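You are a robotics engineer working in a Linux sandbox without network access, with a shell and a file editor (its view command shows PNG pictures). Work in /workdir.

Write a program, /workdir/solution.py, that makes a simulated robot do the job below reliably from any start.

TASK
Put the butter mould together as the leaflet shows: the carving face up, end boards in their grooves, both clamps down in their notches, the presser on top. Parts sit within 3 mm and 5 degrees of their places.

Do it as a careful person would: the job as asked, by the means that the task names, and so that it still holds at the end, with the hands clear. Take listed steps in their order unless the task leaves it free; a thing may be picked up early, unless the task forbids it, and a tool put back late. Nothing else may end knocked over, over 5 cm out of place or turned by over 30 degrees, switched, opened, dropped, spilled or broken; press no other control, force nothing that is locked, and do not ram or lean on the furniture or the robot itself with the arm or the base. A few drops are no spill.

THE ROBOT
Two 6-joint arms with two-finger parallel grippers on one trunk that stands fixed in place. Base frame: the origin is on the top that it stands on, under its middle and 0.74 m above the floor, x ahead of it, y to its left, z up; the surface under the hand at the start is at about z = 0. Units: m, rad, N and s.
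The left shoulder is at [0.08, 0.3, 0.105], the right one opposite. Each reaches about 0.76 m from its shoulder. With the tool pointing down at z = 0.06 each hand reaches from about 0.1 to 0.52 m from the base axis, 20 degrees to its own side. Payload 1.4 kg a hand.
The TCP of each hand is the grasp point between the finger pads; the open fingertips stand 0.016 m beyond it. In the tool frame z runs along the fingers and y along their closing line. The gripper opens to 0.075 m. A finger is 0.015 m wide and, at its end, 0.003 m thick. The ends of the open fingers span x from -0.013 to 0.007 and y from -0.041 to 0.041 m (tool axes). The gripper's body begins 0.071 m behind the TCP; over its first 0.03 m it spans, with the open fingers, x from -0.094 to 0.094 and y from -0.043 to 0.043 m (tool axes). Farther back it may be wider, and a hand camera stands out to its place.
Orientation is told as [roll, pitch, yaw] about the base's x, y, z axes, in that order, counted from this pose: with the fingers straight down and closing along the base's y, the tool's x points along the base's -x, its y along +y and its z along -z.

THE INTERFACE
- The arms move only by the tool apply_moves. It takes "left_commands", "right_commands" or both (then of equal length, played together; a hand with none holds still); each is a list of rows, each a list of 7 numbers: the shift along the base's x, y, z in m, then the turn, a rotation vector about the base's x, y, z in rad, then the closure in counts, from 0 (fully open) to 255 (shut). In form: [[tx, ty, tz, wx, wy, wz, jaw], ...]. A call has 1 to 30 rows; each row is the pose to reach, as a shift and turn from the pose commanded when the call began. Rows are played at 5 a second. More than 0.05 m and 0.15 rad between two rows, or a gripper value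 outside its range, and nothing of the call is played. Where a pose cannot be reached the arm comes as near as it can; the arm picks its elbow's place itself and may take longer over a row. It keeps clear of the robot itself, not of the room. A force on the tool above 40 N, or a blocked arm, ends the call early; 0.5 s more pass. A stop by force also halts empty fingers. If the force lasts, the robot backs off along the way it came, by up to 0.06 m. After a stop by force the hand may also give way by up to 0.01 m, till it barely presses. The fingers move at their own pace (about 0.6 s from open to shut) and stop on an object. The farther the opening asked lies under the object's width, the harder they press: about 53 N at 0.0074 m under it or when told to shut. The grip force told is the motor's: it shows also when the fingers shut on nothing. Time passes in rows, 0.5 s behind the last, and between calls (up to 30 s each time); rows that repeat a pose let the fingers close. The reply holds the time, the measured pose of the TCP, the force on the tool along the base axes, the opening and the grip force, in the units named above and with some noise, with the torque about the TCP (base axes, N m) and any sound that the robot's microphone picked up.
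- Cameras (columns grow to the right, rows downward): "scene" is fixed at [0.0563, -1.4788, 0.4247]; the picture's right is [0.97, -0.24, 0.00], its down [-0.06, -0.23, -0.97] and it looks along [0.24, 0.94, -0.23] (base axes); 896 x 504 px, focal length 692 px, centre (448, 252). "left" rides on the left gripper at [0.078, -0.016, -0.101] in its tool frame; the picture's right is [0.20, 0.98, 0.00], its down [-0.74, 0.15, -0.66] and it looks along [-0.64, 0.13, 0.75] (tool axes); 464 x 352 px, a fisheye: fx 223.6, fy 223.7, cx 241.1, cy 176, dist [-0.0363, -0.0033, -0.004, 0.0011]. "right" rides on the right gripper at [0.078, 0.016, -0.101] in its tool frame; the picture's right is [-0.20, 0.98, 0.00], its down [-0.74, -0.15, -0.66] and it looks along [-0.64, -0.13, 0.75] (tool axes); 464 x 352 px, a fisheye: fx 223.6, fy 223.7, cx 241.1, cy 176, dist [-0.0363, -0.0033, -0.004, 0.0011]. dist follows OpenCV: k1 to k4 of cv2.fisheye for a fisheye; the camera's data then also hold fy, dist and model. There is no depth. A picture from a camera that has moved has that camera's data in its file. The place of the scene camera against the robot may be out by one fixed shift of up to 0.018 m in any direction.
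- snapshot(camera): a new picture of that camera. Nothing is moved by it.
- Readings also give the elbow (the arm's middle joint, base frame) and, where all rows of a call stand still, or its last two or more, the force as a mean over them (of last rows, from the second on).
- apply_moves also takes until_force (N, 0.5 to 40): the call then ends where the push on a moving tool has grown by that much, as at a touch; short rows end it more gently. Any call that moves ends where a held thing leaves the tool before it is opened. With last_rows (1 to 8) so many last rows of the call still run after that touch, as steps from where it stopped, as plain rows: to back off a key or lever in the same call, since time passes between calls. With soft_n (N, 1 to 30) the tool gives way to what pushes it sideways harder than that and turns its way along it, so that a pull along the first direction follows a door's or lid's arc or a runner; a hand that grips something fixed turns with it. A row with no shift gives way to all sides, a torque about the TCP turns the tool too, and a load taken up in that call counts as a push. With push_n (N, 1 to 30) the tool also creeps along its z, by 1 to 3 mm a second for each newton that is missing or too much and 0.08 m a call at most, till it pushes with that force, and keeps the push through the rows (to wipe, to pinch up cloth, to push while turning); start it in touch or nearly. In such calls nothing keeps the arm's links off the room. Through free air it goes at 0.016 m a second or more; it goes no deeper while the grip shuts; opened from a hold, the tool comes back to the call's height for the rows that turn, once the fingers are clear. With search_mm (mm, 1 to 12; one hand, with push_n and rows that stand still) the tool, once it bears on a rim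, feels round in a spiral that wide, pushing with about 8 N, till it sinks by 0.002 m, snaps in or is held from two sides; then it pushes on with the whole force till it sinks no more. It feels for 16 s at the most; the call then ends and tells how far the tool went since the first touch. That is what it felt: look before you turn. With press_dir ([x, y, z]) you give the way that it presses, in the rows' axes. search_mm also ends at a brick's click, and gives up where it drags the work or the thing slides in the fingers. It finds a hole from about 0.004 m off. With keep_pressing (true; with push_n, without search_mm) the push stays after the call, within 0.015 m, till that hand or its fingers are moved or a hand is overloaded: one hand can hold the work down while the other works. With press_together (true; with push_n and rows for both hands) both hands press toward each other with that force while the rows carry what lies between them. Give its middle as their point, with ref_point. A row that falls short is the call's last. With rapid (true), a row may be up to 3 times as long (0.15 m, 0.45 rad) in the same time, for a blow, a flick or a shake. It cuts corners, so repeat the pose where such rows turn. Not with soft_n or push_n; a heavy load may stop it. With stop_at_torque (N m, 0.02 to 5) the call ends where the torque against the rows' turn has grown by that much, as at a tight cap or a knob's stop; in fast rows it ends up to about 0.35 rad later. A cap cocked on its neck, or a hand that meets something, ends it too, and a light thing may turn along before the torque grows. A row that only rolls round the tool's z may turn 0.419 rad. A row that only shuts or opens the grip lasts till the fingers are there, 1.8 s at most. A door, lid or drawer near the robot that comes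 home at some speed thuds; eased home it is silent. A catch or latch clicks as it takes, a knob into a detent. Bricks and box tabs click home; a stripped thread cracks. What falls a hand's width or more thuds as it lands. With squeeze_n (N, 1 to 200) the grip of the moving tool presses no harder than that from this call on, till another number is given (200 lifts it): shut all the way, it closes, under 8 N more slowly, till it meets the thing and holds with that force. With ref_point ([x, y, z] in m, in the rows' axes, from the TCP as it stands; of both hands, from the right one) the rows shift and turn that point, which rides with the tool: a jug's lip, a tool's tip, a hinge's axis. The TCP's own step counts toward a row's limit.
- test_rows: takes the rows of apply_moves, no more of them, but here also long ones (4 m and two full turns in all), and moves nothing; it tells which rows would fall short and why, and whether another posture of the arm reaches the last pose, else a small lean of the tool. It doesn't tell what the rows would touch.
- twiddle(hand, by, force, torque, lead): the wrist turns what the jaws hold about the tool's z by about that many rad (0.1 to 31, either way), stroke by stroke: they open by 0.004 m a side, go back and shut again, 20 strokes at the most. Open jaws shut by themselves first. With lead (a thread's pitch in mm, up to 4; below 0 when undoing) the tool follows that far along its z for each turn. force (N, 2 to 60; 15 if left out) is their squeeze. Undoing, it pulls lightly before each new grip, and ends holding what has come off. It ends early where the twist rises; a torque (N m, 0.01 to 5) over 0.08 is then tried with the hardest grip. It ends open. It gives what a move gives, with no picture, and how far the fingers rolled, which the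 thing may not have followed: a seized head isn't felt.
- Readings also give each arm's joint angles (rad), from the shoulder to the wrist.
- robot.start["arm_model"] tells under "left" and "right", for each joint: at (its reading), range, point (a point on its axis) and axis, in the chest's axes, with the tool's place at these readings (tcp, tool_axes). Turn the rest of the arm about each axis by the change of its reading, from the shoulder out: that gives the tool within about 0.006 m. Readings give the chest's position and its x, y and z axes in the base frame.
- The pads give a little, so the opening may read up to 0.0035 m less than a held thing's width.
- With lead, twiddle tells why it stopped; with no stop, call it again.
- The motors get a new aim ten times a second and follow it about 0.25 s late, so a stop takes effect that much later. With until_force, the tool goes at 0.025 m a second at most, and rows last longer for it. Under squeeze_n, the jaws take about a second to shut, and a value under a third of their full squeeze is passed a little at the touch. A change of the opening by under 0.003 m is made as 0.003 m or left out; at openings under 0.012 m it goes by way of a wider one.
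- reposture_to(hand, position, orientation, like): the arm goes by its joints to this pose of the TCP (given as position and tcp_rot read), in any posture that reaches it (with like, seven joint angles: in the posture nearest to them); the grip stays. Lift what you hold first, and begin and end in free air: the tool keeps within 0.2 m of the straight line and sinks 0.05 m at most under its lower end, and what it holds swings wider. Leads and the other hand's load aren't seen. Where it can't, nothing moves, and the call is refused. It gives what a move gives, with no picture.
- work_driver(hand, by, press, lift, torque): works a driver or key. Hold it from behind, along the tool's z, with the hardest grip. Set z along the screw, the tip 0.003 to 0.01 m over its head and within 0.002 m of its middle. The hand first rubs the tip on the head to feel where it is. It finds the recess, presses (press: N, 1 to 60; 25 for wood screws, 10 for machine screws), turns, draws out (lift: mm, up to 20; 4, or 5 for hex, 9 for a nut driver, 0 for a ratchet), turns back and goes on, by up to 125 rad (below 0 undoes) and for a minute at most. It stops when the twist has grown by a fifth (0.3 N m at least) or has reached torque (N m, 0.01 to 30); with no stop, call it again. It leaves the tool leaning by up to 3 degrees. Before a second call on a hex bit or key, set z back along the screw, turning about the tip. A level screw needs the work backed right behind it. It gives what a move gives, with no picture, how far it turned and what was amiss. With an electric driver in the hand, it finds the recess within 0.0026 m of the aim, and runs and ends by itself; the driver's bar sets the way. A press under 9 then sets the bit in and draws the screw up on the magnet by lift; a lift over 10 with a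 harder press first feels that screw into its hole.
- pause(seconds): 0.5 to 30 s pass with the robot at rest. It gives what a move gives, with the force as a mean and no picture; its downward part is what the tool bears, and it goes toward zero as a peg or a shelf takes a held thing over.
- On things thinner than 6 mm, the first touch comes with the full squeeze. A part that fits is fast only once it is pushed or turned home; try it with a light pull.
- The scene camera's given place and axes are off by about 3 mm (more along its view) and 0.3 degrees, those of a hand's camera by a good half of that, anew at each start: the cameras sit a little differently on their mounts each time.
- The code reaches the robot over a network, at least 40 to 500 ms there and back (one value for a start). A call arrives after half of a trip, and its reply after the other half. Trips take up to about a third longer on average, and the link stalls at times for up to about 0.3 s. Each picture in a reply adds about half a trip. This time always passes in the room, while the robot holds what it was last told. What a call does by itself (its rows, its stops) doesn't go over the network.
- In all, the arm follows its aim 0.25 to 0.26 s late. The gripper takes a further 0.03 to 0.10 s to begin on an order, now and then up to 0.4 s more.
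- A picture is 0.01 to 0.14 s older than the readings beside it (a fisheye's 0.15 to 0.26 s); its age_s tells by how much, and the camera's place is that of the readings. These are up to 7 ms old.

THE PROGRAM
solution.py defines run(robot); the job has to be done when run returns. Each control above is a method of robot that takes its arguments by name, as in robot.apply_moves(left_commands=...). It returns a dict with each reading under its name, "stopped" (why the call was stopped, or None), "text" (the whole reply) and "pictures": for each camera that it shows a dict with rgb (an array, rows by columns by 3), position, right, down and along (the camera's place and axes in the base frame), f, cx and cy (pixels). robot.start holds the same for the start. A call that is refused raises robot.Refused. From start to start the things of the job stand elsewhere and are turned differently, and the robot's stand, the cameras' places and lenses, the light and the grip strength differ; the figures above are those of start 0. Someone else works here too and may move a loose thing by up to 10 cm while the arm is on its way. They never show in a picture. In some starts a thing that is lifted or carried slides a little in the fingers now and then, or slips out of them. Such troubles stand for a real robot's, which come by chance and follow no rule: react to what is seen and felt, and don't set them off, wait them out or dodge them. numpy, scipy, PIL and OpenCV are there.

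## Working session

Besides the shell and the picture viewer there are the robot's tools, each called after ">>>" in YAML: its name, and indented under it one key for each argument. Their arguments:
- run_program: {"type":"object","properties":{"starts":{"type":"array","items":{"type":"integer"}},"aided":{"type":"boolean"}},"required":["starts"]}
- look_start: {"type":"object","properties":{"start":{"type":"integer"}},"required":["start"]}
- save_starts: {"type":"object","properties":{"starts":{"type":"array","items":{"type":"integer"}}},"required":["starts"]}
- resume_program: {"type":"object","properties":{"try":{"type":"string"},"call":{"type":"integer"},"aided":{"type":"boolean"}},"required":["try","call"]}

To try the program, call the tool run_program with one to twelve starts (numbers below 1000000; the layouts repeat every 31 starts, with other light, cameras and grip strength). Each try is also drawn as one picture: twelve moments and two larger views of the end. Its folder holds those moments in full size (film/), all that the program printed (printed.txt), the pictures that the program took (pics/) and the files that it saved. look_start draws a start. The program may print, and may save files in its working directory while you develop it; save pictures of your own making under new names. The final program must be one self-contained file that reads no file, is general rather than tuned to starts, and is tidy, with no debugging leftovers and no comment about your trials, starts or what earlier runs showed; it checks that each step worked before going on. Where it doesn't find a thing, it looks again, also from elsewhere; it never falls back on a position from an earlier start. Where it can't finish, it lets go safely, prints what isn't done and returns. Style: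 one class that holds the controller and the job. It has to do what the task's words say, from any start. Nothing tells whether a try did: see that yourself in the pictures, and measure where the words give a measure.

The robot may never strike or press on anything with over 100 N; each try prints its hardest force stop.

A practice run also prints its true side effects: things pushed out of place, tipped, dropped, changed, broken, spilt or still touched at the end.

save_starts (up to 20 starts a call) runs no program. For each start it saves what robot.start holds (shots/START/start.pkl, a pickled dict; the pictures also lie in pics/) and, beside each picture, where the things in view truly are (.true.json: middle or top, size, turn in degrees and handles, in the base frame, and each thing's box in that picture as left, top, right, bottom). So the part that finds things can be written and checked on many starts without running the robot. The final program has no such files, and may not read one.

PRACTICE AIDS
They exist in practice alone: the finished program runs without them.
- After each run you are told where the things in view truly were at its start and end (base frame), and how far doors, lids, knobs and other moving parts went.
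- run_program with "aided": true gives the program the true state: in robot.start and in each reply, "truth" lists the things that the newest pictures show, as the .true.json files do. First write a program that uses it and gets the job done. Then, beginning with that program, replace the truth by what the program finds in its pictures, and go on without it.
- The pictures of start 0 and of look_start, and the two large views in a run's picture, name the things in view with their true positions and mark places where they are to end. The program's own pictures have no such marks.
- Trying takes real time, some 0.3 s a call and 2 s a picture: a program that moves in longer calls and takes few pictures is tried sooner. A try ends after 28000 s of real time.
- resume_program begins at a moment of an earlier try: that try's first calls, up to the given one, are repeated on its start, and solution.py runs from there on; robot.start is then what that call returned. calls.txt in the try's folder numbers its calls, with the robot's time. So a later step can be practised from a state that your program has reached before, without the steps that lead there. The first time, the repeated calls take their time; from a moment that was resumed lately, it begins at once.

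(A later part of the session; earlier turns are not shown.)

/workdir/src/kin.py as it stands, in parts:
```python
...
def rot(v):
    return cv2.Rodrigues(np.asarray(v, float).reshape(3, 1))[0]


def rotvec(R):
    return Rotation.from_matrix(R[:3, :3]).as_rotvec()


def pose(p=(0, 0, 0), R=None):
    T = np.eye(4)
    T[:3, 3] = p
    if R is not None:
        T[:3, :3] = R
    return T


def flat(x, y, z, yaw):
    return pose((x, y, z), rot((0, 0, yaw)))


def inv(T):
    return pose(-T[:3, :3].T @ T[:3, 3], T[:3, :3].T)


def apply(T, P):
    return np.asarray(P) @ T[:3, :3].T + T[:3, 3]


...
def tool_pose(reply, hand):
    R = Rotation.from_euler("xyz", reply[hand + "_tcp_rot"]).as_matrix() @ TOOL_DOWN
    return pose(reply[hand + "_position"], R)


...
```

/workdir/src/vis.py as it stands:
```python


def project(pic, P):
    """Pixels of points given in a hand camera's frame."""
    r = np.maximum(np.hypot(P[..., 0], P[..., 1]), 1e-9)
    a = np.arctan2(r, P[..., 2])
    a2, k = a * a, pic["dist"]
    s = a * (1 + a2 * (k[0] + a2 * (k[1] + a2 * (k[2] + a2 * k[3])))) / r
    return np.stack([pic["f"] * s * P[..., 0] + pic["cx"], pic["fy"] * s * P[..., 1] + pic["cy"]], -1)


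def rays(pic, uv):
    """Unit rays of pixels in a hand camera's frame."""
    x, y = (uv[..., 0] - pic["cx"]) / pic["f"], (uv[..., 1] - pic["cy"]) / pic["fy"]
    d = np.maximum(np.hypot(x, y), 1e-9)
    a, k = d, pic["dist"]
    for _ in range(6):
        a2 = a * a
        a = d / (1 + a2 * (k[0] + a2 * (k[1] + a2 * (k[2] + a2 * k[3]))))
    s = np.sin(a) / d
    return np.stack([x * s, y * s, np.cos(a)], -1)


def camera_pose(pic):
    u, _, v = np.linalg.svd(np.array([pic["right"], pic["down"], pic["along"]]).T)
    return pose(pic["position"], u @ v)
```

```bash
cd /workdir; cat > src/model.py <<'E'


def solid(blocks, cuts=(), tone=1.0, plain=(), piece=9.0):
    """A shape made of blocks (x0, x1, y0, y1, z0, z1 in mm): its boxes and short pieces of its edges."""
    blocks = np.array(blocks, float).reshape(-1, 3, 2)
    cuts = np.array(cuts, float).reshape(-1, 3, 2)
    grid = [np.unique(np.concatenate([blocks, cuts])[:, a]) for a in range(3)]
    cells = np.stack(np.meshgrid(*[(g[1:] + g[:-1]) / 2 for g in grid], indexing="ij"), -1)

    def inside(bs):
        return ((cells[..., None, :] > bs[:, :, 0]) & (cells[..., None, :] < bs[:, :, 1])).all(-1).any(-1)

    full = inside(blocks) & ~inside(cuts)
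    boxes, left = list(np.array(plain, float).reshape(-1, 3, 2)), full.copy()
    while left.any():
        span = [[i, i + 1] for i in np.argwhere(left)[0]]
        for a in range(3):
            for end, step in ((1, 1), (0, -1)):
                while 0 <= span[a][end] + step <= full.shape[a]:
                    span[a][end] += step
                    if not full[tuple(slice(*s) for s in span)].all():
                        span[a][end] -= step
                        break
        left[tuple(slice(*s) for s in span)] = False
        boxes.append(np.array([grid[a][span[a]] for a in range(3)]))
    edges = []
    for a in range(3):
        b, c = [k for k in range(3) if k != a]
        f = np.pad(full, 1).transpose(a, b, c).astype(int)
        sharp = (f[:, 1:, 1:] + f[:, :-1, 1:] + f[:, 1:, :-1] + f[:, :-1, :-1]) % 2
        for j, k in np.argwhere(sharp.any(0)):
            for i0, i1 in np.flatnonzero(np.diff(sharp[:, j, k])).reshape(-1, 2):
                e = np.zeros((2, 3))
                e[:, a], e[:, b], e[:, c] = grid[a][[i0, i1]], grid[b][j], grid[c][k]
                edges.append(e)
    mid, half = [], []
    for p, q in edges:
        length = np.linalg.norm(q - p)
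        n = max(1, round(length / piece))
        for i in range(n):
            mid.append(p + (q - p) * (i + 0.5) / n)
            half.append((q - p) / length * max(length / n / 2 - 1.2, 0.6))
    return dict(boxes=np.array(boxes) / 1000, mid=np.array(mid) / 1000, half=np.array(half) / 1000, tone=tone)


def centred(lx, ly, z0, z1, x=0.0, y=0.0):
    return (x - lx / 2, x + lx / 2, y - ly / 2, y + ly / 2, z0, z1)


G = dict(base_l=220, base_w=124, base_h=24, boss_l=50, boss_w=16, boss_h=4, slot_l=181, slot_w=14, slot_y=34.5, slot_d=10,
         side_l=180, side_t=13, side_h=68, gr_x=60, gr_w=11, gr_d=5, no_x=79, no_w=13, no_d=8,
         end_l=65, end_t=10, end_h=58, cl_l=105, cl_t=12, cl_h=52, cl_in=83, cl_bar=16,
         pl_l=109, pl_w=55, pl_h=16, pr_l=132, pr_w=82, pr_z0=10, pr_z1=18, pg_l=108, pg_w=54, tr_l=270, tr_w=280, tr_h=8)


def shapes(g):
    from types import SimpleNamespace
    g = SimpleNamespace(**g)
    return dict(
        base=solid([centred(g.base_l, g.base_w, 0, g.base_h), centred(g.boss_l, g.boss_w, 1, g.base_h + g.boss_h)],
                   [centred(g.slot_l, g.slot_w, g.base_h - g.slot_d, g.base_h, y=s * g.slot_y) for s in (1, -1)]),
        side=solid([centred(g.side_l, g.side_t, 0, g.side_h)],
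                   [centred(g.gr_w, 2 * g.gr_d, 0, g.side_h, s * g.gr_x, g.side_t / 2) for s in (1, -1)]
                   + [centred(g.no_w, g.side_t, g.side_h - g.no_d, g.side_h, s * g.no_x) for s in (1, -1)]),
        end=solid([centred(g.end_l, g.end_t, 0, g.end_h)]),
        clamp=solid([centred(g.cl_l, g.cl_t, 0, g.cl_h)], [centred(g.cl_in, g.cl_t, 0, g.cl_h - g.cl_bar)]),
        plate=solid([centred(g.pl_l, g.pl_w, 0, g.pl_h)]),
        presser=solid([centred(g.pg_l, g.pg_w, 0, g.pr_z1), centred(g.pr_l, g.pr_w, g.pr_z0, g.pr_z1)],
                      plain=[centred(26, 26, g.pr_z1, 60)]),
        tray=solid([centred(g.tr_l, g.tr_w, 0, g.tr_h)], tone=-1.0, piece=20.0))


SHAPES = shapes(G)
E
cat >> src/vis.py <<'E'


def twist(t):
    return pose(t[:3], rot(t[3:]))


def freedom(shift, turn, frame=np.eye(4)):
    """Columns of one-sigma twists: shifts along and turns (degrees) about the axes of a frame."""
    R, p = frame[:3, :3], frame[:3, 3]
    cols = [np.r_[R[:, a], 0, 0, 0] * s for a, s in enumerate(shift) if s]
    cols += [np.r_[np.cross(p, R[:, a]), R[:, a]] * np.radians(s) for a, s in enumerate(turn) if s]
    return np.array(cols).reshape(-1, 6).T


def view_mask(pic, mount, width):
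    """Pixels that show the room and not the fingers or the rim of the lens."""
    h, w = pic["rgb"].shape[:2]
    mask = np.zeros((h, w), np.uint8)
    cv2.circle(mask, (round(pic["cx"]), round(pic["cy"])), 228, 1, -1)
    mask[256:], mask[:2], mask[:, :2], mask[:, -2:] = 0, 0, 0, 0
    corners = np.array([(x, y, z) for z, xs, ys in ((0.018, (0.008, -0.009), (-0.001, 0.005)), (-0.055, (0.008, -0.065), (-0.001, 0.027)))
                        for x in xs for y in ys])
    corners[-1, 1] = 0.008
    t = np.linspace(0, 1, 5)[:, None, None, None]
    hull = (corners[:, None] * t + corners[None] * (1 - t)).reshape(-1, 3)
    for s in (1, -1):
        uv = project(pic, apply(inv(mount), (hull + (0, width / 2, 0)) * (1, s, 1)))
        cv2.fillConvexPoly(mask, cv2.convexHull(np.round(uv).astype(np.int32)), 0)
    return cv2.erode(mask, np.ones((3, 3), np.uint8))


def cast(bodies, poses, directions):
    """Depth and index of the body that each camera ray meets first (-1 for none)."""
    depth, which = np.full(len(directions), np.inf), np.full(len(directions), -1)
    for i, (body, T) in enumerate(zip(bodies, poses)):
        d = directions @ T[:3, :3]
        d = np.where(np.abs(d) < 1e-9, 1e-9, d)
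        ends = (SHAPES[body["kind"]]["boxes"] - inv(T)[:3, 3, None])[None] / d[:, None, :, None]
        enter = np.minimum(ends[..., 0], ends[..., 1]).max(-1)
        leave = np.maximum(ends[..., 0], ends[..., 1]).min(-1)
        hit = np.where((enter < leave) & (enter > 0), enter, np.inf).min(-1)
        which[hit < depth] = i
        depth = np.minimum(depth, hit)
    return depth, which


def seen_edges(view, bodies, poses):
    """The pieces of edge that the camera should see, with their pixels and normals."""
    pic, mask = view["pic"], view["mask"]
    used = [i for i, b in enumerate(bodies) if not b.get("hides")]
    owner = np.concatenate([np.full(len(SHAPES[bodies[i]["kind"]]["mid"]), i) for i in used])
    index = np.concatenate([np.arange(len(SHAPES[bodies[i]["kind"]]["mid"])) for i in used])
    mid = np.concatenate([apply(poses[i], SHAPES[bodies[i]["kind"]]["mid"]) for i in used])
    half = np.concatenate([SHAPES[bodies[i]["kind"]]["half"] @ poses[i][:3, :3].T for i in used])
    P = mid[:, None] + half[:, None] * np.linspace(-1, 1, 5)[:, None]
    uv = project(pic, P)
    along = uv[:, -1] - uv[:, 0]
    length = np.linalg.norm(along, axis=1)
    px = np.clip(np.round(uv).astype(int), 0, np.array(mask.shape[::-1]) - 1)
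    keep = np.flatnonzero(mask[px[..., 1], px[..., 0]].all(1) & (length > 1.2))
    ends = P[keep][:, ::2].reshape(-1, 3)
    far = np.linalg.norm(ends, axis=1)
    clear = cast(bodies, poses, ends / far[:, None])[0] > far - 0.0007
    keep = keep[clear.reshape(-1, 3).all(1)]
    normal = along[keep, ::-1] * (1, -1) / length[keep, None]
    uv = uv[keep]
    beside = uv[:, 2, None] + normal[:, None] * np.array([-2.5, 2.5])[:, None]
    tones = np.array([SHAPES[b["kind"]]["tone"] for b in bodies] + [0.0])
    tone = tones[cast(bodies, poses, rays(pic, beside.reshape(-1, 2)))[1]].reshape(-1, 2)
    gap = uv[None, :, 2] - uv[:, None, 2]
    across = np.abs((gap * normal[:, None]).sum(-1))
    crowd = ((across < 2.2) & (normal @ normal.T) ** 2 > 0.9) if False else (
        (across < 2.2) & ((normal @ normal.T) ** 2 > 0.9) & (np.linalg.norm(gap, axis=-1) < 0.7 * length[keep] + 2))
    mid, half = mid[keep], half[keep]
    line = np.linalg.norm(np.cross(mid[None] - mid[:, None], half[:, None]), axis=-1) < 4e-4 * np.linalg.norm(half, axis=1)[:, None]
    return dict(owner=owner[keep], index=index[keep], P=mid, uv=uv, normal=normal, step=np.sign(tone[:, 1] - tone[:, 0]),
                weight=np.minimum(length[keep] / 6, 1) * np.where((crowd & ~line).any(1), 0.25, 1.0))


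def edge_peaks(view, edges, reach, count=5):
    """For each piece of edge, the offsets (pixels) and strengths of the sharpest steps across it."""
    n = len(edges["uv"])
    d = np.arange(-reach - 4, reach + 4.1, 0.5)
    at = (edges["uv"][:, :, None] + edges["normal"][:, None, None] * d[:, None]).astype(np.float32).reshape(n * 5, -1, 2)
    colour = cv2.remap(view["image"], at, None, cv2.INTER_CUBIC).reshape(n, 5, -1, 3).mean(1)
    valid = cv2.remap(view["mask"], at, None, cv2.INTER_NEAREST).reshape(n, 5, -1).all(1)[:, 8:-8]
    slope = colour[:, 3:] - colour[:, :-3]
    slope = (slope[:, 1:] + slope[:, :-1]) / 2
    size = np.linalg.norm(slope, axis=-1)
    here, before, after = size[:, 6:-6], size[:, 5:-7], size[:, 7:-5]
    level = np.linalg.norm(colour[:, 8:-8], axis=-1) + 40
    sharp = np.maximum(here - np.minimum(size[:, :-12], size[:, 12:]), 0) / level
    strength = sharp ** 2 / (sharp ** 2 + 0.035 ** 2)
    warm = np.log((colour[..., 0].clip(0) + 6) / (colour[..., 2].clip(0) + 6))
    rise = (warm[:, 12:-4] - warm[:, 4:-12]) * edges["step"][:, None]
    strength *= np.where(edges["step"][:, None] != 0, np.clip(rise / 0.2, 0.1, 1), 0.6)
    strength *= (here > before) & (here >= after) & valid
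    offset = d[8:-8] + 0.25 * (after - before) / np.maximum(2 * here - before - after, 1e-6)
    best = np.argsort(-strength, 1)[:, :count]
    strength = np.take_along_axis(strength, best, 1)
    return np.where(strength > 0, np.take_along_axis(offset, best, 1), 0), strength


def fit(view, bodies, tries=60):
    """Fits the camera's pose and those of the bodies to the edges in a picture.

    view["C"] and each body's "T" are first guesses, and "free" holds their one-sigma twists.
    A body that is "held" has its pose in the camera's frame, the others in the room's.
    """
    frees = [view["free"]] + [b.get("free", np.zeros((6, 0))) for b in bodies]
    first = np.cumsum([0] + [f.shape[1] for f in frees])
    size = first[-1]
    rng = np.random.default_rng(0)

    def place(u):
        moves = [twist(f @ u[a:b]) for f, a, b in zip(frees, first, first[1:])]
        C = view["C"] @ moves[0]
        own = [b["T"] @ m for b, m in zip(bodies, moves[1:])]
        return C, own, [T if b.get("held") else inv(C) @ T for b, T in zip(bodies, own)]

    def slopes(edges, poses):
        P, J = edges["P"], np.zeros((len(edges["P"]), size))
        g = np.stack([((project(view["pic"], P + e) - edges["uv"][:, 2]) * edges["normal"]).sum(1) for e in np.eye(3) * 1e-5], 1) / 1e-5
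        for i, (b, T) in enumerate(zip(bodies, poses)):
            m = edges["owner"] == i
            own = g[m] @ T[:3, :3]
            J[m, first[i + 1]:first[i + 2]] = np.hstack([own, np.cross(apply(inv(T), P[m]), own)]) @ frees[i + 1]
            if not b.get("held"):
                J[m, :first[1]] = -np.hstack([g[m], np.cross(P[m], g[m])]) @ frees[0]
        return J

    def settle(U, u, J, peaks, weight, widths):
        offset, strength = peaks
        for s in widths:
            near = strength * np.exp(-0.5 * ((offset - ((U - u) @ J.T)[..., None]) / s) ** 2)
            total = near.sum(-1) + 1e-12
            w = weight * total / (total + 0.25) / max(s, 0.7) ** 2
            H = (J.T * w[:, None]) @ J + np.eye(size)
            U = np.linalg.solve(H, ((w * ((near * offset).sum(-1) / total + J @ u)) @ J)[..., None])[..., 0]
        near = (strength * np.exp(-0.5 * ((offset - ((U - u) @ J.T)[..., None]) / 0.9) ** 2)).max(-1)
        return U, (weight * np.log1p(near / 0.25)).sum(1) - 0.5 * (U ** 2).sum(1), near, H

    u = np.zeros(size)
    for stage in range(5):
        poses = place(u)[2]
        edges = seen_edges(view, bodies, poses)
        if len(edges["P"]) < 5:
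            return None
        J = slopes(edges, poses)
        spread = np.percentile(np.linalg.norm(J, axis=1), 80)
        if stage == 0:
            reach, scatter, widths = np.clip(2.5 * spread, 6, 36), 1.0, np.geomspace(np.clip(spread / 2, 2, 6), 1.2, 7)
        elif stage == 1:
            reach, scatter, widths = 10, min(1.0, 4 / spread), np.geomspace(2.5, 0.9, 6)
        else:
            reach, scatter, widths = 4, 0, (1.2, 0.9, 0.7) if stage == 2 else (0.7, 0.6, 0.6)
        peaks = edge_peaks(view, edges, round(reach), 6 if stage == 0 else 3)
        U = u + scatter * rng.normal(size=(tries if scatter else 1, size))
        U[0] = u
        U, score, near, H = settle(U, u, J, peaks, edges["weight"], widths)
        best = score.argmax()
        shift = J @ (U[best] - u)
        u = U[best]
    C, own, _ = place(u)
    found = edges["weight"] * np.minimum(near[best] / 0.4, 1)
    cover = np.bincount(edges["owner"], edges["weight"], len(bodies))
    hits = np.bincount(edges["owner"], found, len(bodies))
    return dict(C=C, T=own, score=score[best], cover=cover, match=hits / np.maximum(cover, 1e-6), u=u, first=first,
                cov=np.linalg.inv(H[best]), edges=edges, near=near[best], J=J, peaks=peaks, shift=shift)
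E
cat > src/dev.py <<'E'
import pickle, json, time
np.set_printoptions(precision=4,suppress=True,linewidth=200)
KIND={'butter mould base':'base','grooved mould side':'side','mould end board':'end','mould clamp':'clamp','carved print plate':'plate','butter presser':'presser','mould side board':'tray','mould presser board':'tray'}
def truth_bodies(things):
    return [dict(kind=KIND[t['name']],T=flat(t['centre'][0],t['centre'][1],t['foot_top_z'][0],np.radians(t['yaw']))) for t in things if t['name'] in KIND]
def mkview(v,shift=0.006,turn=3):
    h=v['hand'];pic=v['pic'];C=camera_pose(pic);tool=tool_pose(v['r'],h);mount=inv(tool)@C
    return dict(pic=pic,image=pic['rgb'].astype(np.float32),mask=view_mask(pic,mount,v['r'][h+'_width']),C=C,free=freedom([shift]*3,[turn]*3,inv(mount)),mount=mount,tool=tool)
def draw(view,res,k=2,crop=(0,260),text=''):
    im=cv2.resize(view['pic']['rgb'][...,::-1],None,fx=k,fy=k,interpolation=cv2.INTER_CUBIC)
    im=(255*(im/255.)**0.75).astype(np.uint8)
    cs,_=cv2.findContours(cv2.resize(view['mask'],None,fx=k,fy=k,interpolation=cv2.INTER_NEAREST),cv2.RETR_LIST,cv2.CHAIN_APPROX_NONE)
    cv2.drawContours(im,cs,-1,(255,128,128),1)
    if res:
        for uv,n in zip(res['edges']['uv'],res['near']):
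            p=np.round(((uv[[1,3]]+.5)*k-.5)*16).astype(int)
            cv2.line(im,tuple(p[0]),tuple(p[1]),(0,255,0) if n>0.3 else (0,255,255) if n>0.12 else (0,0,255),1,cv2.LINE_AA,4)
    im=im[crop[0]*k:crop[1]*k].copy()
    for j,t in enumerate(text.split('\n')): cv2.putText(im,t,(5,18+18*j),0,0.55,(255,255,255),1,cv2.LINE_AA)
    return im
def sheet(ims,name,cols=2):
    ims=list(ims)
    while len(ims)%cols: ims.append(ims[0]*0)
    cv2.imwrite(name,np.vstack([np.hstack(ims[r:r+cols]) for r in range(0,len(ims),cols)]))
E
cat > lib.py <<'E'
for _f in ('kin','model','vis','dev'): exec(compile(open(f'/workdir/src/{_f}.py').read(),_f,'exec'))
E
python3 - <<'E'
from lib import *
V=pickle.load(open('v/views0.pkl','rb'))
B=truth_bodies(json.load(open('shots/0/pics/000_scene.true.json'))['things'])
for b in B: b['free']=freedom([.0005,.0005,0],[0,0,.4])
ims={}
for i,v in enumerate(V[:25]):
    t=time.time();view=mkview(v);r=fit(view,B)
    D=r['C']@inv(view['mount'])
    print(i,round(time.time()-t,2),round(r['score']),(D[:3,3]-view['tool'][:3,3])*1000,np.degrees(rotvec(D@inv(view['tool']))).round(2),r['match'].round(2))
    ims[i]=draw(view,r,text=str(i))
sheet([ims[i] for i in (2,4,10,12,16,22)],'v/a.png')
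E
```

```text
0 0.45 374 [-2.3914 -2.3495  2.3707] [ 1.24  2.35 -3.03] [0.96 0.79 0.61 0.93 0.64 0.62 0.   0.98 0.99 0.78 0.94]
1 0.16 234 [ 0.0434 -0.505   3.7778] [ 1.35  1.85 -2.78] [0.96 0.   0.   0.89 0.   0.   1.   0.   0.   0.   0.97]
2 0.26 293 [-2.4828 -4.6759  1.8445] [ 0.53  1.84 -3.28] [0.94 0.94 0.   0.   0.72 0.04 0.   0.   0.   0.82 1.  ]
3 0.14 210 [-1.4795 -8.5348 -0.0878] [-0.3   2.45 -3.51] [0.93 0.   0.   0.   0.   0.96 0.   0.   0.   1.   1.  ]
4 0.19 288 [-5.3333 -5.5104  0.1564] [-0.4   2.87 -2.28] [0.89 1.   0.62 0.   0.93 0.7  0.   0.   0.   1.   0.  ]
5 0.38 347 [-3.8262 -1.1549 -1.0214] [ 1.79  2.39 -1.72] [0.83 0.   0.97 0.84 0.76 0.69 0.   1.   0.84 0.68 0.91]
6 0.21 314 [-0.1516  4.3426  1.0574] [ 3.51  0.33 -2.56] [0.85 0.   0.   0.94 0.   0.   0.96 0.98 0.99 0.   1.  ]
7 0.28 308 [-0.0526  2.6051  1.8795] [ 3.1   0.77 -3.25] [0.8  0.   0.   0.83 0.   0.   0.83 1.   0.96 0.   0.97]
8 0.28 310 [-1.8958  4.0888 -2.1065] [ 3.75  0.45 -2.03] [0.83 0.   0.   0.77 0.   0.   0.81 0.94 0.75 0.   0.99]
9 0.16 206 [4.5132 4.8887 2.0277] [ 2.42 -0.02 -2.82] [0.   0.   0.   0.98 0.   0.   0.97 1.   0.99 0.   0.97]
10 0.22 276 [-2.92   -0.0294  1.2657] [ 3.04  1.48 -3.35] [0.85 0.62 0.   0.8  0.   0.   0.84 1.   1.   0.38 0.9 ]
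11 0.08 132 [-0.5044  3.1214  0.7588] [ 3.24  0.36 -2.34] [0.   0.   0.   0.   0.   0.   0.96 1.   0.97 0.   0.95]
12 0.14 247 [3.2533 3.335  0.9373] [ 2.85  0.65 -2.48] [0.   0.   0.   0.8  0.   0.   0.83 1.   1.   0.   1.  ]
13 0.11 155 [-1.572   3.3543 -3.7088] [ 3.48  0.68 -1.58] [0.   0.   0.   1.   0.   0.   1.   0.98 1.   0.   0.9 ]
14 0.23 238 [-0.8554  5.4997  2.3187] [ 0.86  5.31 -1.98] [0.76 0.85 0.89 0.   0.87 0.98 0.   0.   0.   1.   0.  ]
15 0.26 272 [-3.4526  4.1092 -9.2213] [ 1.85  5.12 -2.24] [0.75 0.97 0.81 0.   1.   0.71 0.   0.   0.   1.   0.86]
16 0.23 284 [-3.5782 -1.8191 -1.371 ] [ 0.01  5.46 -2.37] [0.62 0.83 1.   0.   0.97 1.   0.   0.   0.   1.   0.  ]
17 0.33 297 [-1.3551 11.0173 -2.298 ] [ 2.46  5.17 -1.97] [0.74 0.83 0.81 0.   0.98 0.87 0.   0.   0.   1.   0.86]
18 0.19 284 [-1.1497  2.8798  2.679 ] [ 0.69  5.29 -2.24] [0.   1.   0.96 0.   0.95 0.74 0.   0.   0.   0.97 0.  ]
19 0.13 176 [ 1.9522 10.5683 -0.9042] [ 1.91  5.27 -1.9 ] [0.8  0.78 0.81 0.   0.98 0.84 0.   0.   0.   1.   0.  ]
20 0.11 177 [-0.9024 -2.4424 -0.3699] [ 0.27  5.21 -2.29] [0.   0.8  0.8  0.   0.98 0.83 0.   0.   0.   1.   0.  ]
21 0.16 248 [ 2.9434 11.2544 -3.0753] [ 1.96  5.19 -1.94] [0.49 0.83 1.   0.   0.92 0.98 0.   0.   0.   1.   0.  ]
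22 0.17 284 [-1.51   -0.6613  1.8836] [ 0.34  5.31 -2.28] [0.   0.99 0.84 0.   0.92 0.82 0.   0.   0.   1.   0.  ]
23 0.12 202 [-3.6964 -0.7401 -1.1209] [ 0.01  5.63 -2.51] [0.   0.   0.84 0.   1.   0.86 0.   0.   0.   1.   0.  ]
24 0.15 241 [-0.4735  6.6245 -4.7999] [ 0.69  5.76 -2.17] [0.   0.84 0.96 0.   0.93 0.9  0.   0.   0.   1.   0.  ]
```

View /workdir/v/a.png

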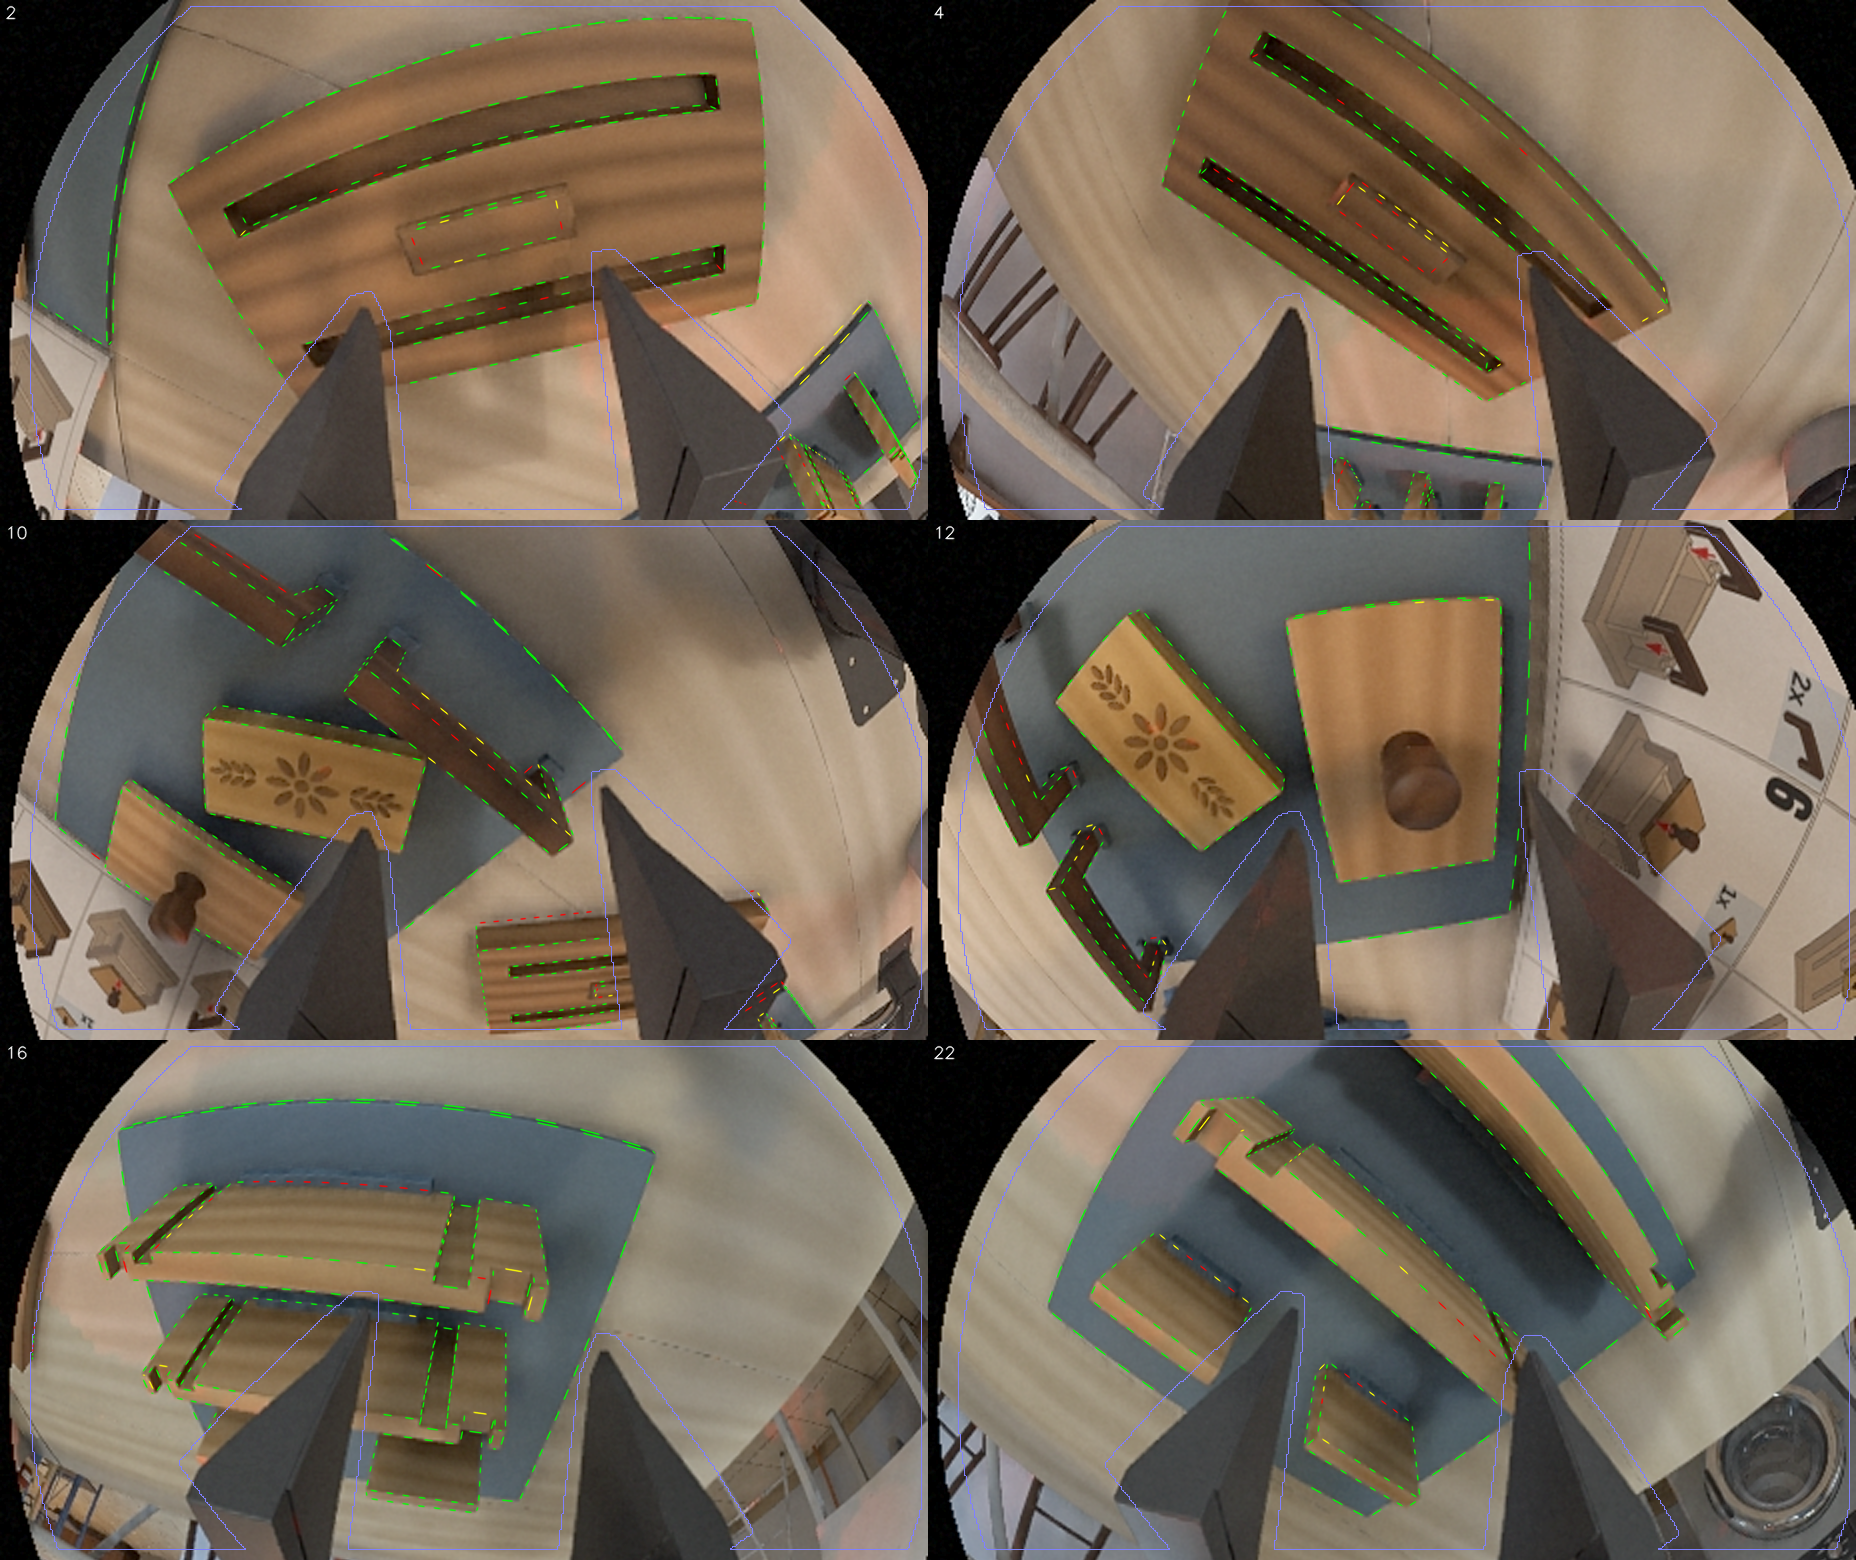

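```bash
cd /workdir; cat > calib.py <<'E'
import sys
from lib import *
import lib
def calibrate(data,G,iters=4,prior={}):
    keys=list(G); G0=dict(G)
    known='base_l base_w side_l side_t side_h end_l end_t end_h cl_l cl_t cl_h pl_l pl_w pl_h pr_l pr_w tr_l tr_w tr_h'.split()
    sig=np.array([prior.get(k,0.3 if k in known else 3) for k in keys])
    for it in range(iters):
        S=shapes(G); lib.SHAPES.update(S)
        D={}
        for k in keys:
            for e in (1e-3,-1e-3):
                S2=shapes({**G,k:G[k]+e})
                if all(S2[n]['mid'].shape==S[n]['mid'].shape for n in S): break
            D[k]={n:(S2[n]['mid']-S[n]['mid'])/e for n in S}
        H=np.diag(1/sig**2); g=-np.array([G[k]-G0[k] for k in keys])/sig**2; tot=0; rs=[]
        for view,B in data:
            r=fit(view,B,tries=20)
            view['C']=r['C']
            E=r['edges']; off,st=r['peaks']; s=1.5 if it<2 else 0.7
            e=off-r['shift'][:,None]; near=st*np.exp(-.5*(e/s)**2); t=near.sum(1)+1e-12
            w=E['weight']*t/(t+.25)/.49*np.minimum(1,(0.2/np.linalg.norm(E['P'],axis=1))**4); res=(near*e).sum(1)/t
            gr=np.stack([((project(view['pic'],E['P']+d)-E['uv'][:,2])*E['normal']).sum(1) for d in np.eye(3)*1e-5],1)/1e-5
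            JG=np.zeros((len(w),len(keys)))
            for i,b in enumerate(B):
                m=E['owner']==i; T=r['T'][i] if b.get('held') else inv(r['C'])@r['T'][i]
                for j,k in enumerate(keys): JG[m,j]=((D[k][b['kind']][E['index'][m]]@T[:3,:3].T)*gr[m]).sum(1)
            J=r['J']; A=(J.T*w)@J+np.eye(J.shape[1]); Bm=(J.T*w)@JG
            H+=(JG.T*w)@JG-Bm.T@np.linalg.solve(A,Bm); g+=(JG.T*w)@res-Bm.T@np.linalg.solve(A,(J.T*w)@res-r['u']); tot+=r['score']; rs.append(np.sqrt((w*res**2).sum()/w.sum()))
        d=np.linalg.solve(H,g)
        for k,x in zip(keys,d): G[k]+=x
        print(it,tot,np.mean(rs))
    print(', '.join('%s %.2f(%.2f)'%(k,G[k],s) for k,s in zip(keys,np.sqrt(np.diag(np.linalg.inv(H))))))
    lib.SHAPES.update(shapes(G))
if __name__=='__main__':
    V=pickle.load(open('v/views0.pkl','rb'))
    B=truth_bodies(json.load(open('shots/0/pics/000_scene.true.json'))['things'])
    for b in B: b['free']=freedom([.001,.001,0],[0,0,.5])
    data=[(mkview(v),B) for v in V[:25]]
    G.update(boss_l=60,boss_w=20,no_x=78,no_w=14,no_d=10)
    calibrate(data,G,5)
    ims=[draw(data[i][0],fit(*data[i]),k=4,crop=(30,170)) for i in (16,7)]
    sheet(ims,'v/a.png',1)
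E
python3 calib.py
```

```text
0 6584.861419203601 0.4903077779660844
1 6910.776545108004 0.41833594114142486
2 6946.155690171439 0.24970124911575986
3 6974.8169719634225 0.24229293602156513
4 6979.825421921908 0.2418038077560433
base_l 220.00(0.25), base_w 123.97(0.19), base_h 20.11(0.23), boss_l 59.93(0.37), boss_w 19.91(0.19), boss_h 3.86(0.20), slot_l 181.10(0.38), slot_w 13.78(0.08), slot_y 34.58(0.06), slot_d 10.26(0.17), side_l 180.34(0.23), side_t 12.89(0.06), side_h 67.22(0.17), gr_x 60.21(0.11), gr_w 11.12(0.13), gr_d 4.94(0.11), no_x 78.32(0.13), no_w 13.10(0.15), no_d 8.18(0.22), end_l 64.85(0.19), end_t 9.84(0.10), end_h 57.24(0.21), cl_l 104.79(0.23), cl_t 11.66(0.09), cl_h 51.65(0.23), cl_in 83.50(0.43), cl_bar 20.75(0.24), pl_l 108.97(0.24), pl_w 54.75(0.17), pl_h 15.47(0.22), pr_l 131.96(0.26), pr_w 81.94(0.23), pr_z0 12.54(0.44), pr_z1 19.68(0.38), pg_l 107.60(2.76), pg_w 53.45(2.61), tr_l 269.93(0.25), tr_w 280.03(0.26), tr_h 7.08(0.18)
```

View /workdir/v/a.png

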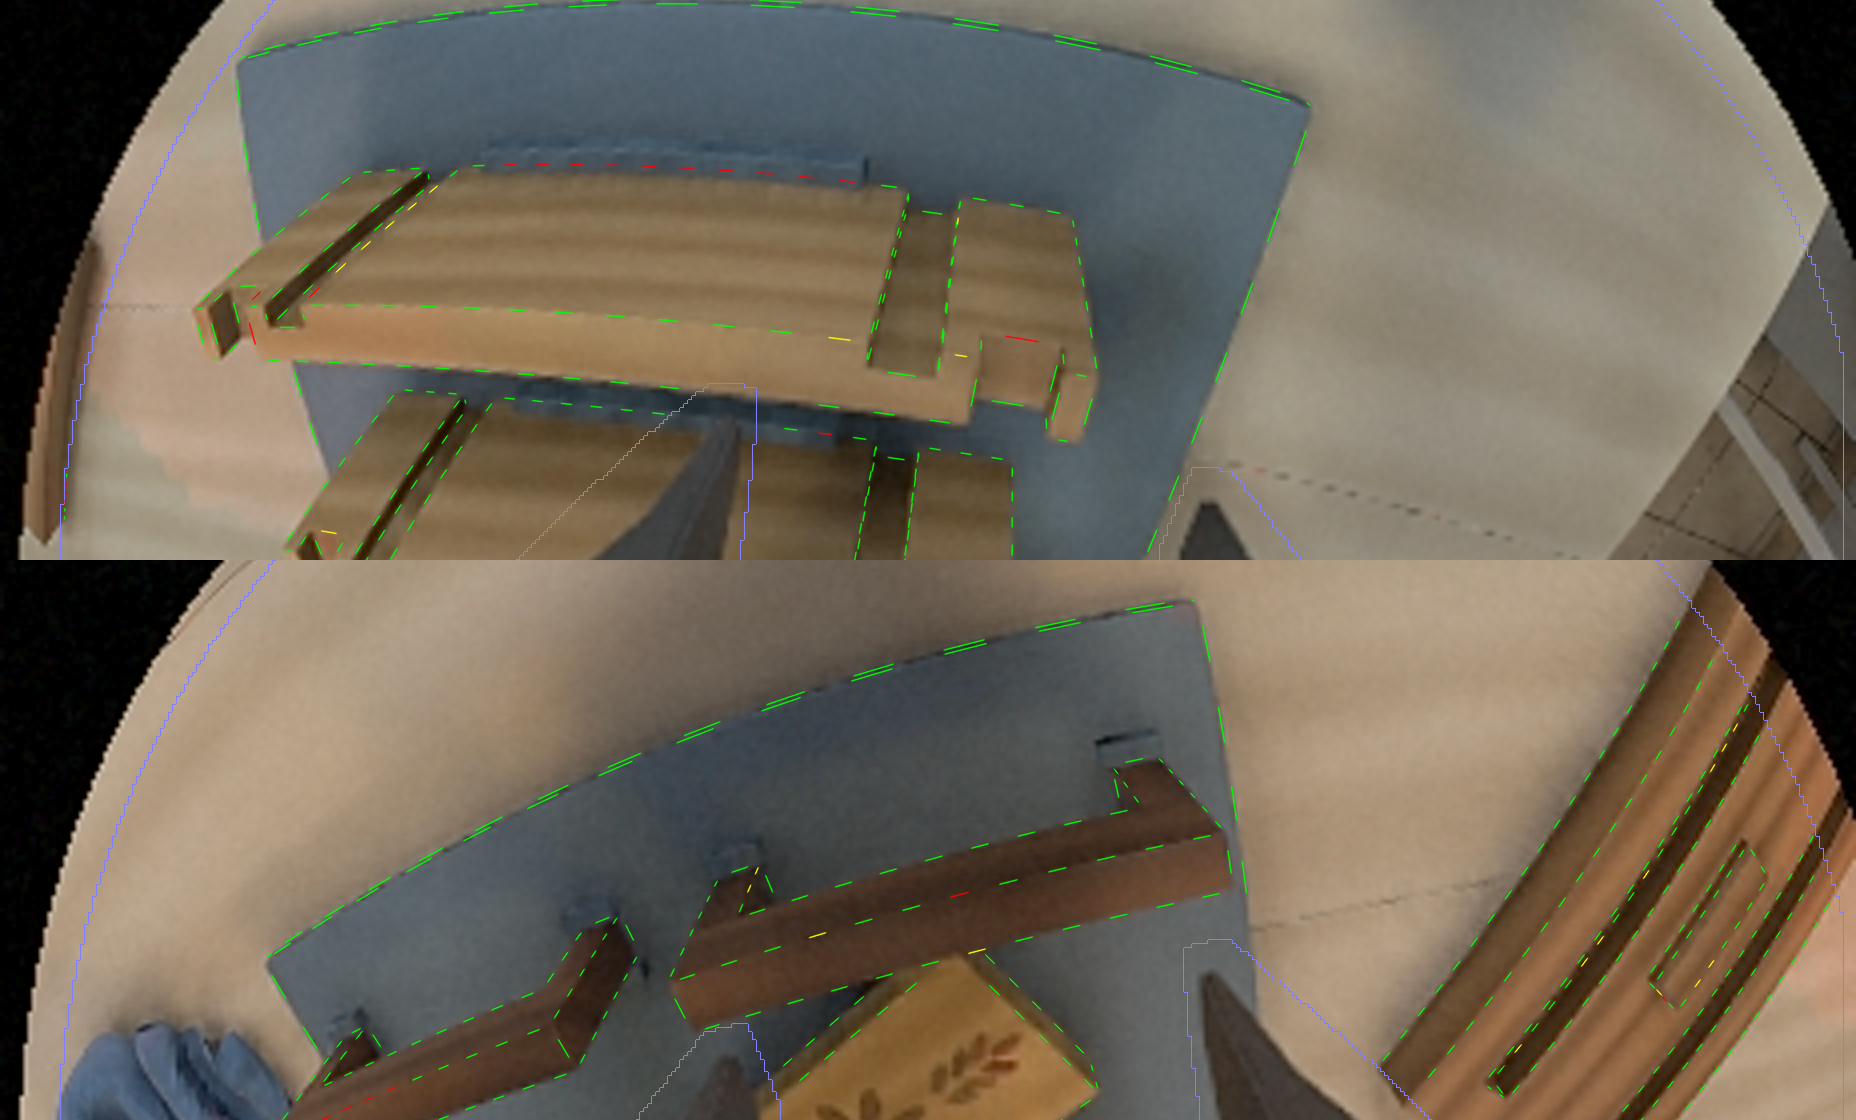

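```bash
cd /workdir; python3 - <<'E'
s=open('src/model.py').read()
s=s.replace("G = dict(base_l=220,","G = dict(base_z0=4, base_l=220,").replace("centred(g.base_l, g.base_w, 0, g.base_h), centred(g.boss_l, g.boss_w, 1,","centred(g.base_l, g.base_w, g.base_z0, g.base_h), centred(g.boss_l, g.boss_w, 9,")
s=s.replace("boss_l=50, boss_w=16","boss_l=60, boss_w=20").replace("no_x=79","no_x=78.3").replace("cl_bar=16","cl_bar=20").replace("pr_z0=10, pr_z1=18","pr_z0=12, pr_z1=20")
s=s.replace("""        tray=solid([centred(g.tr_l, g.tr_w, 0, g.tr_h)], tone=-1.0, piece=20.0))""","""        rack=solid([centred(g.tr_l, g.tr_w, 0, g.tr_h)], tone=-1.0, piece=20.0,
                   plain=[centred(104, 24, 8, 17, y=y) for y in (-95, -25)] + [centred(44, 21, 8, 17, x, 55) for x in (-58, 58)]),
        tray=solid([centred(g.tr_l, g.tr_w, 0, g.tr_h)], tone=-1.0, piece=20.0,
                   plain=[centred(14, 23, 8, 15, x, -100) for x in (-113, -19, 19, 113)]))""")
open('src/model.py','w').write(s)
s=open('src/dev.py').read().replace("'mould side board':'tray'","'mould side board':'rack'");open('src/dev.py','w').write(s)
E
sed -i 's/    G.update(boss_l.*//' calib.py; python3 calib.py; python3 -c "
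import pickle,cv2,numpy as np
ims=[]
for s,box in ((11,(560,250,300,110)),(9,(230,270,300,110))):
    im=pickle.load(open(f'shots/{s}/start.pkl','rb'))['pictures']['scene']['rgb'][...,::-1]
    x,y,w,h=box
    if s==11: x=340;y=245
    ims.append(cv2.resize(im[y:y+h,x:x+w],None,fx=5,fy=5,interpolation=cv2.INTER_CUBIC))
cv2.imwrite('v/a.png',(255*(np.vstack(ims)/255.)**.7).astype(np.uint8))"
```

```text
0 6526.91208339917 0.38125778761920875
1 6650.453708175814 0.3505973179503059
2 6636.550972537674 0.22477793762113468
3 6657.487702925039 0.2164869930672697
4 6662.7836963010395 0.21660421050097284
base_z0 1.57(0.45), base_l 219.87(0.25), base_w 123.93(0.19), base_h 21.00(0.34), boss_l 59.87(0.37), boss_w 19.89(0.20), boss_h 3.85(0.21), slot_l 180.96(0.38), slot_w 13.77(0.08), slot_y 34.55(0.06), slot_d 10.22(0.17), side_l 180.26(0.24), side_t 12.93(0.06), side_h 67.45(0.18), gr_x 60.15(0.11), gr_w 11.12(0.13), gr_d 4.97(0.11), no_x 78.27(0.14), no_w 13.09(0.16), no_d 8.17(0.22), end_l 64.78(0.19), end_t 9.88(0.11), end_h 57.49(0.22), cl_l 104.84(0.23), cl_t 11.67(0.09), cl_h 51.88(0.25), cl_in 83.28(0.50), cl_bar 20.76(0.24), pl_l 108.98(0.24), pl_w 54.79(0.17), pl_h 15.57(0.22), pr_l 131.94(0.26), pr_w 81.92(0.23), pr_z0 12.90(0.45), pr_z1 20.02(0.39), pg_l 107.54(2.77), pg_w 53.18(2.39), tr_l 269.90(0.25), tr_w 280.03(0.26), tr_h 7.24(0.18)
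```

View /workdir/v/a.png

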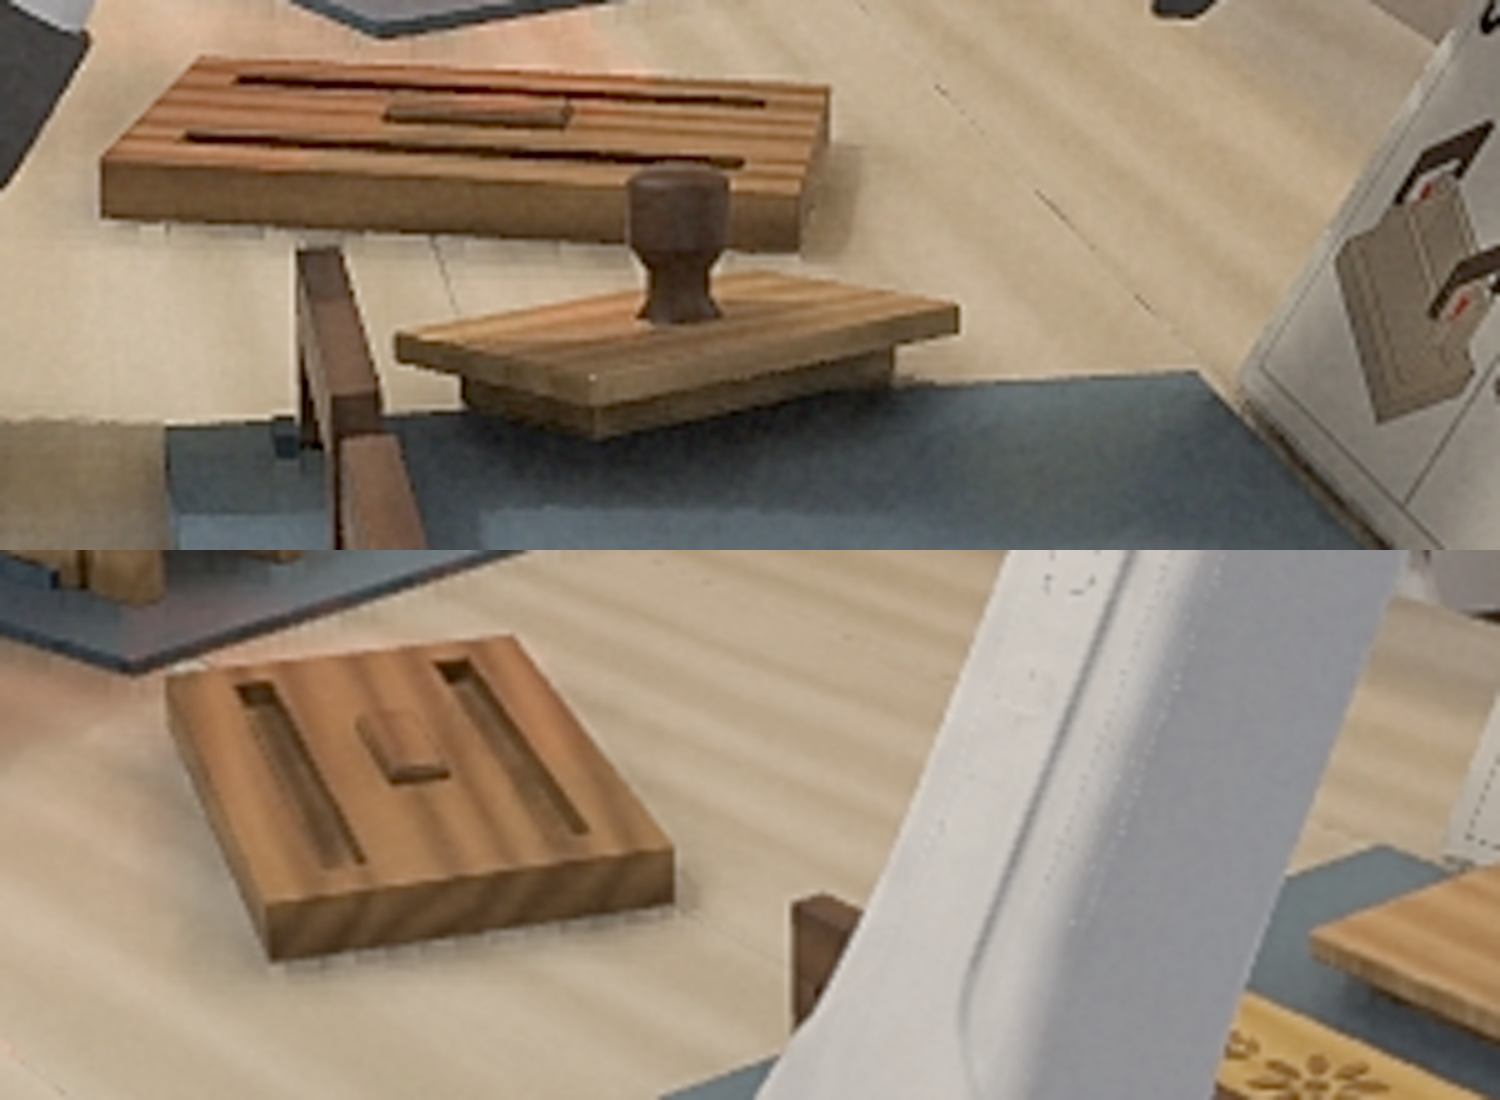

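```bash
cd /workdir; python3 - <<'E'
from lib import *
V=pickle.load(open('v/views0.pkl','rb'))
ims=[]
for i,(x,y) in ((0,(240,113)),(1,(240,110)),(2,(243,113)),(3,(230,115)),(4,(235,113)),(5,(245,110))):
    im=V[i]['pic']['rgb'][y-45:y+45,x-55:x+55,::-1].astype(np.float32)
    im=np.clip((im-im.mean((0,1)))*2.5+140,0,255).astype(np.uint8)
    ims.append(cv2.resize(im,None,fx=5,fy=5,interpolation=cv2.INTER_CUBIC))
sheet(ims,'v/a.png',3)
E
```

```text
(no output)
```

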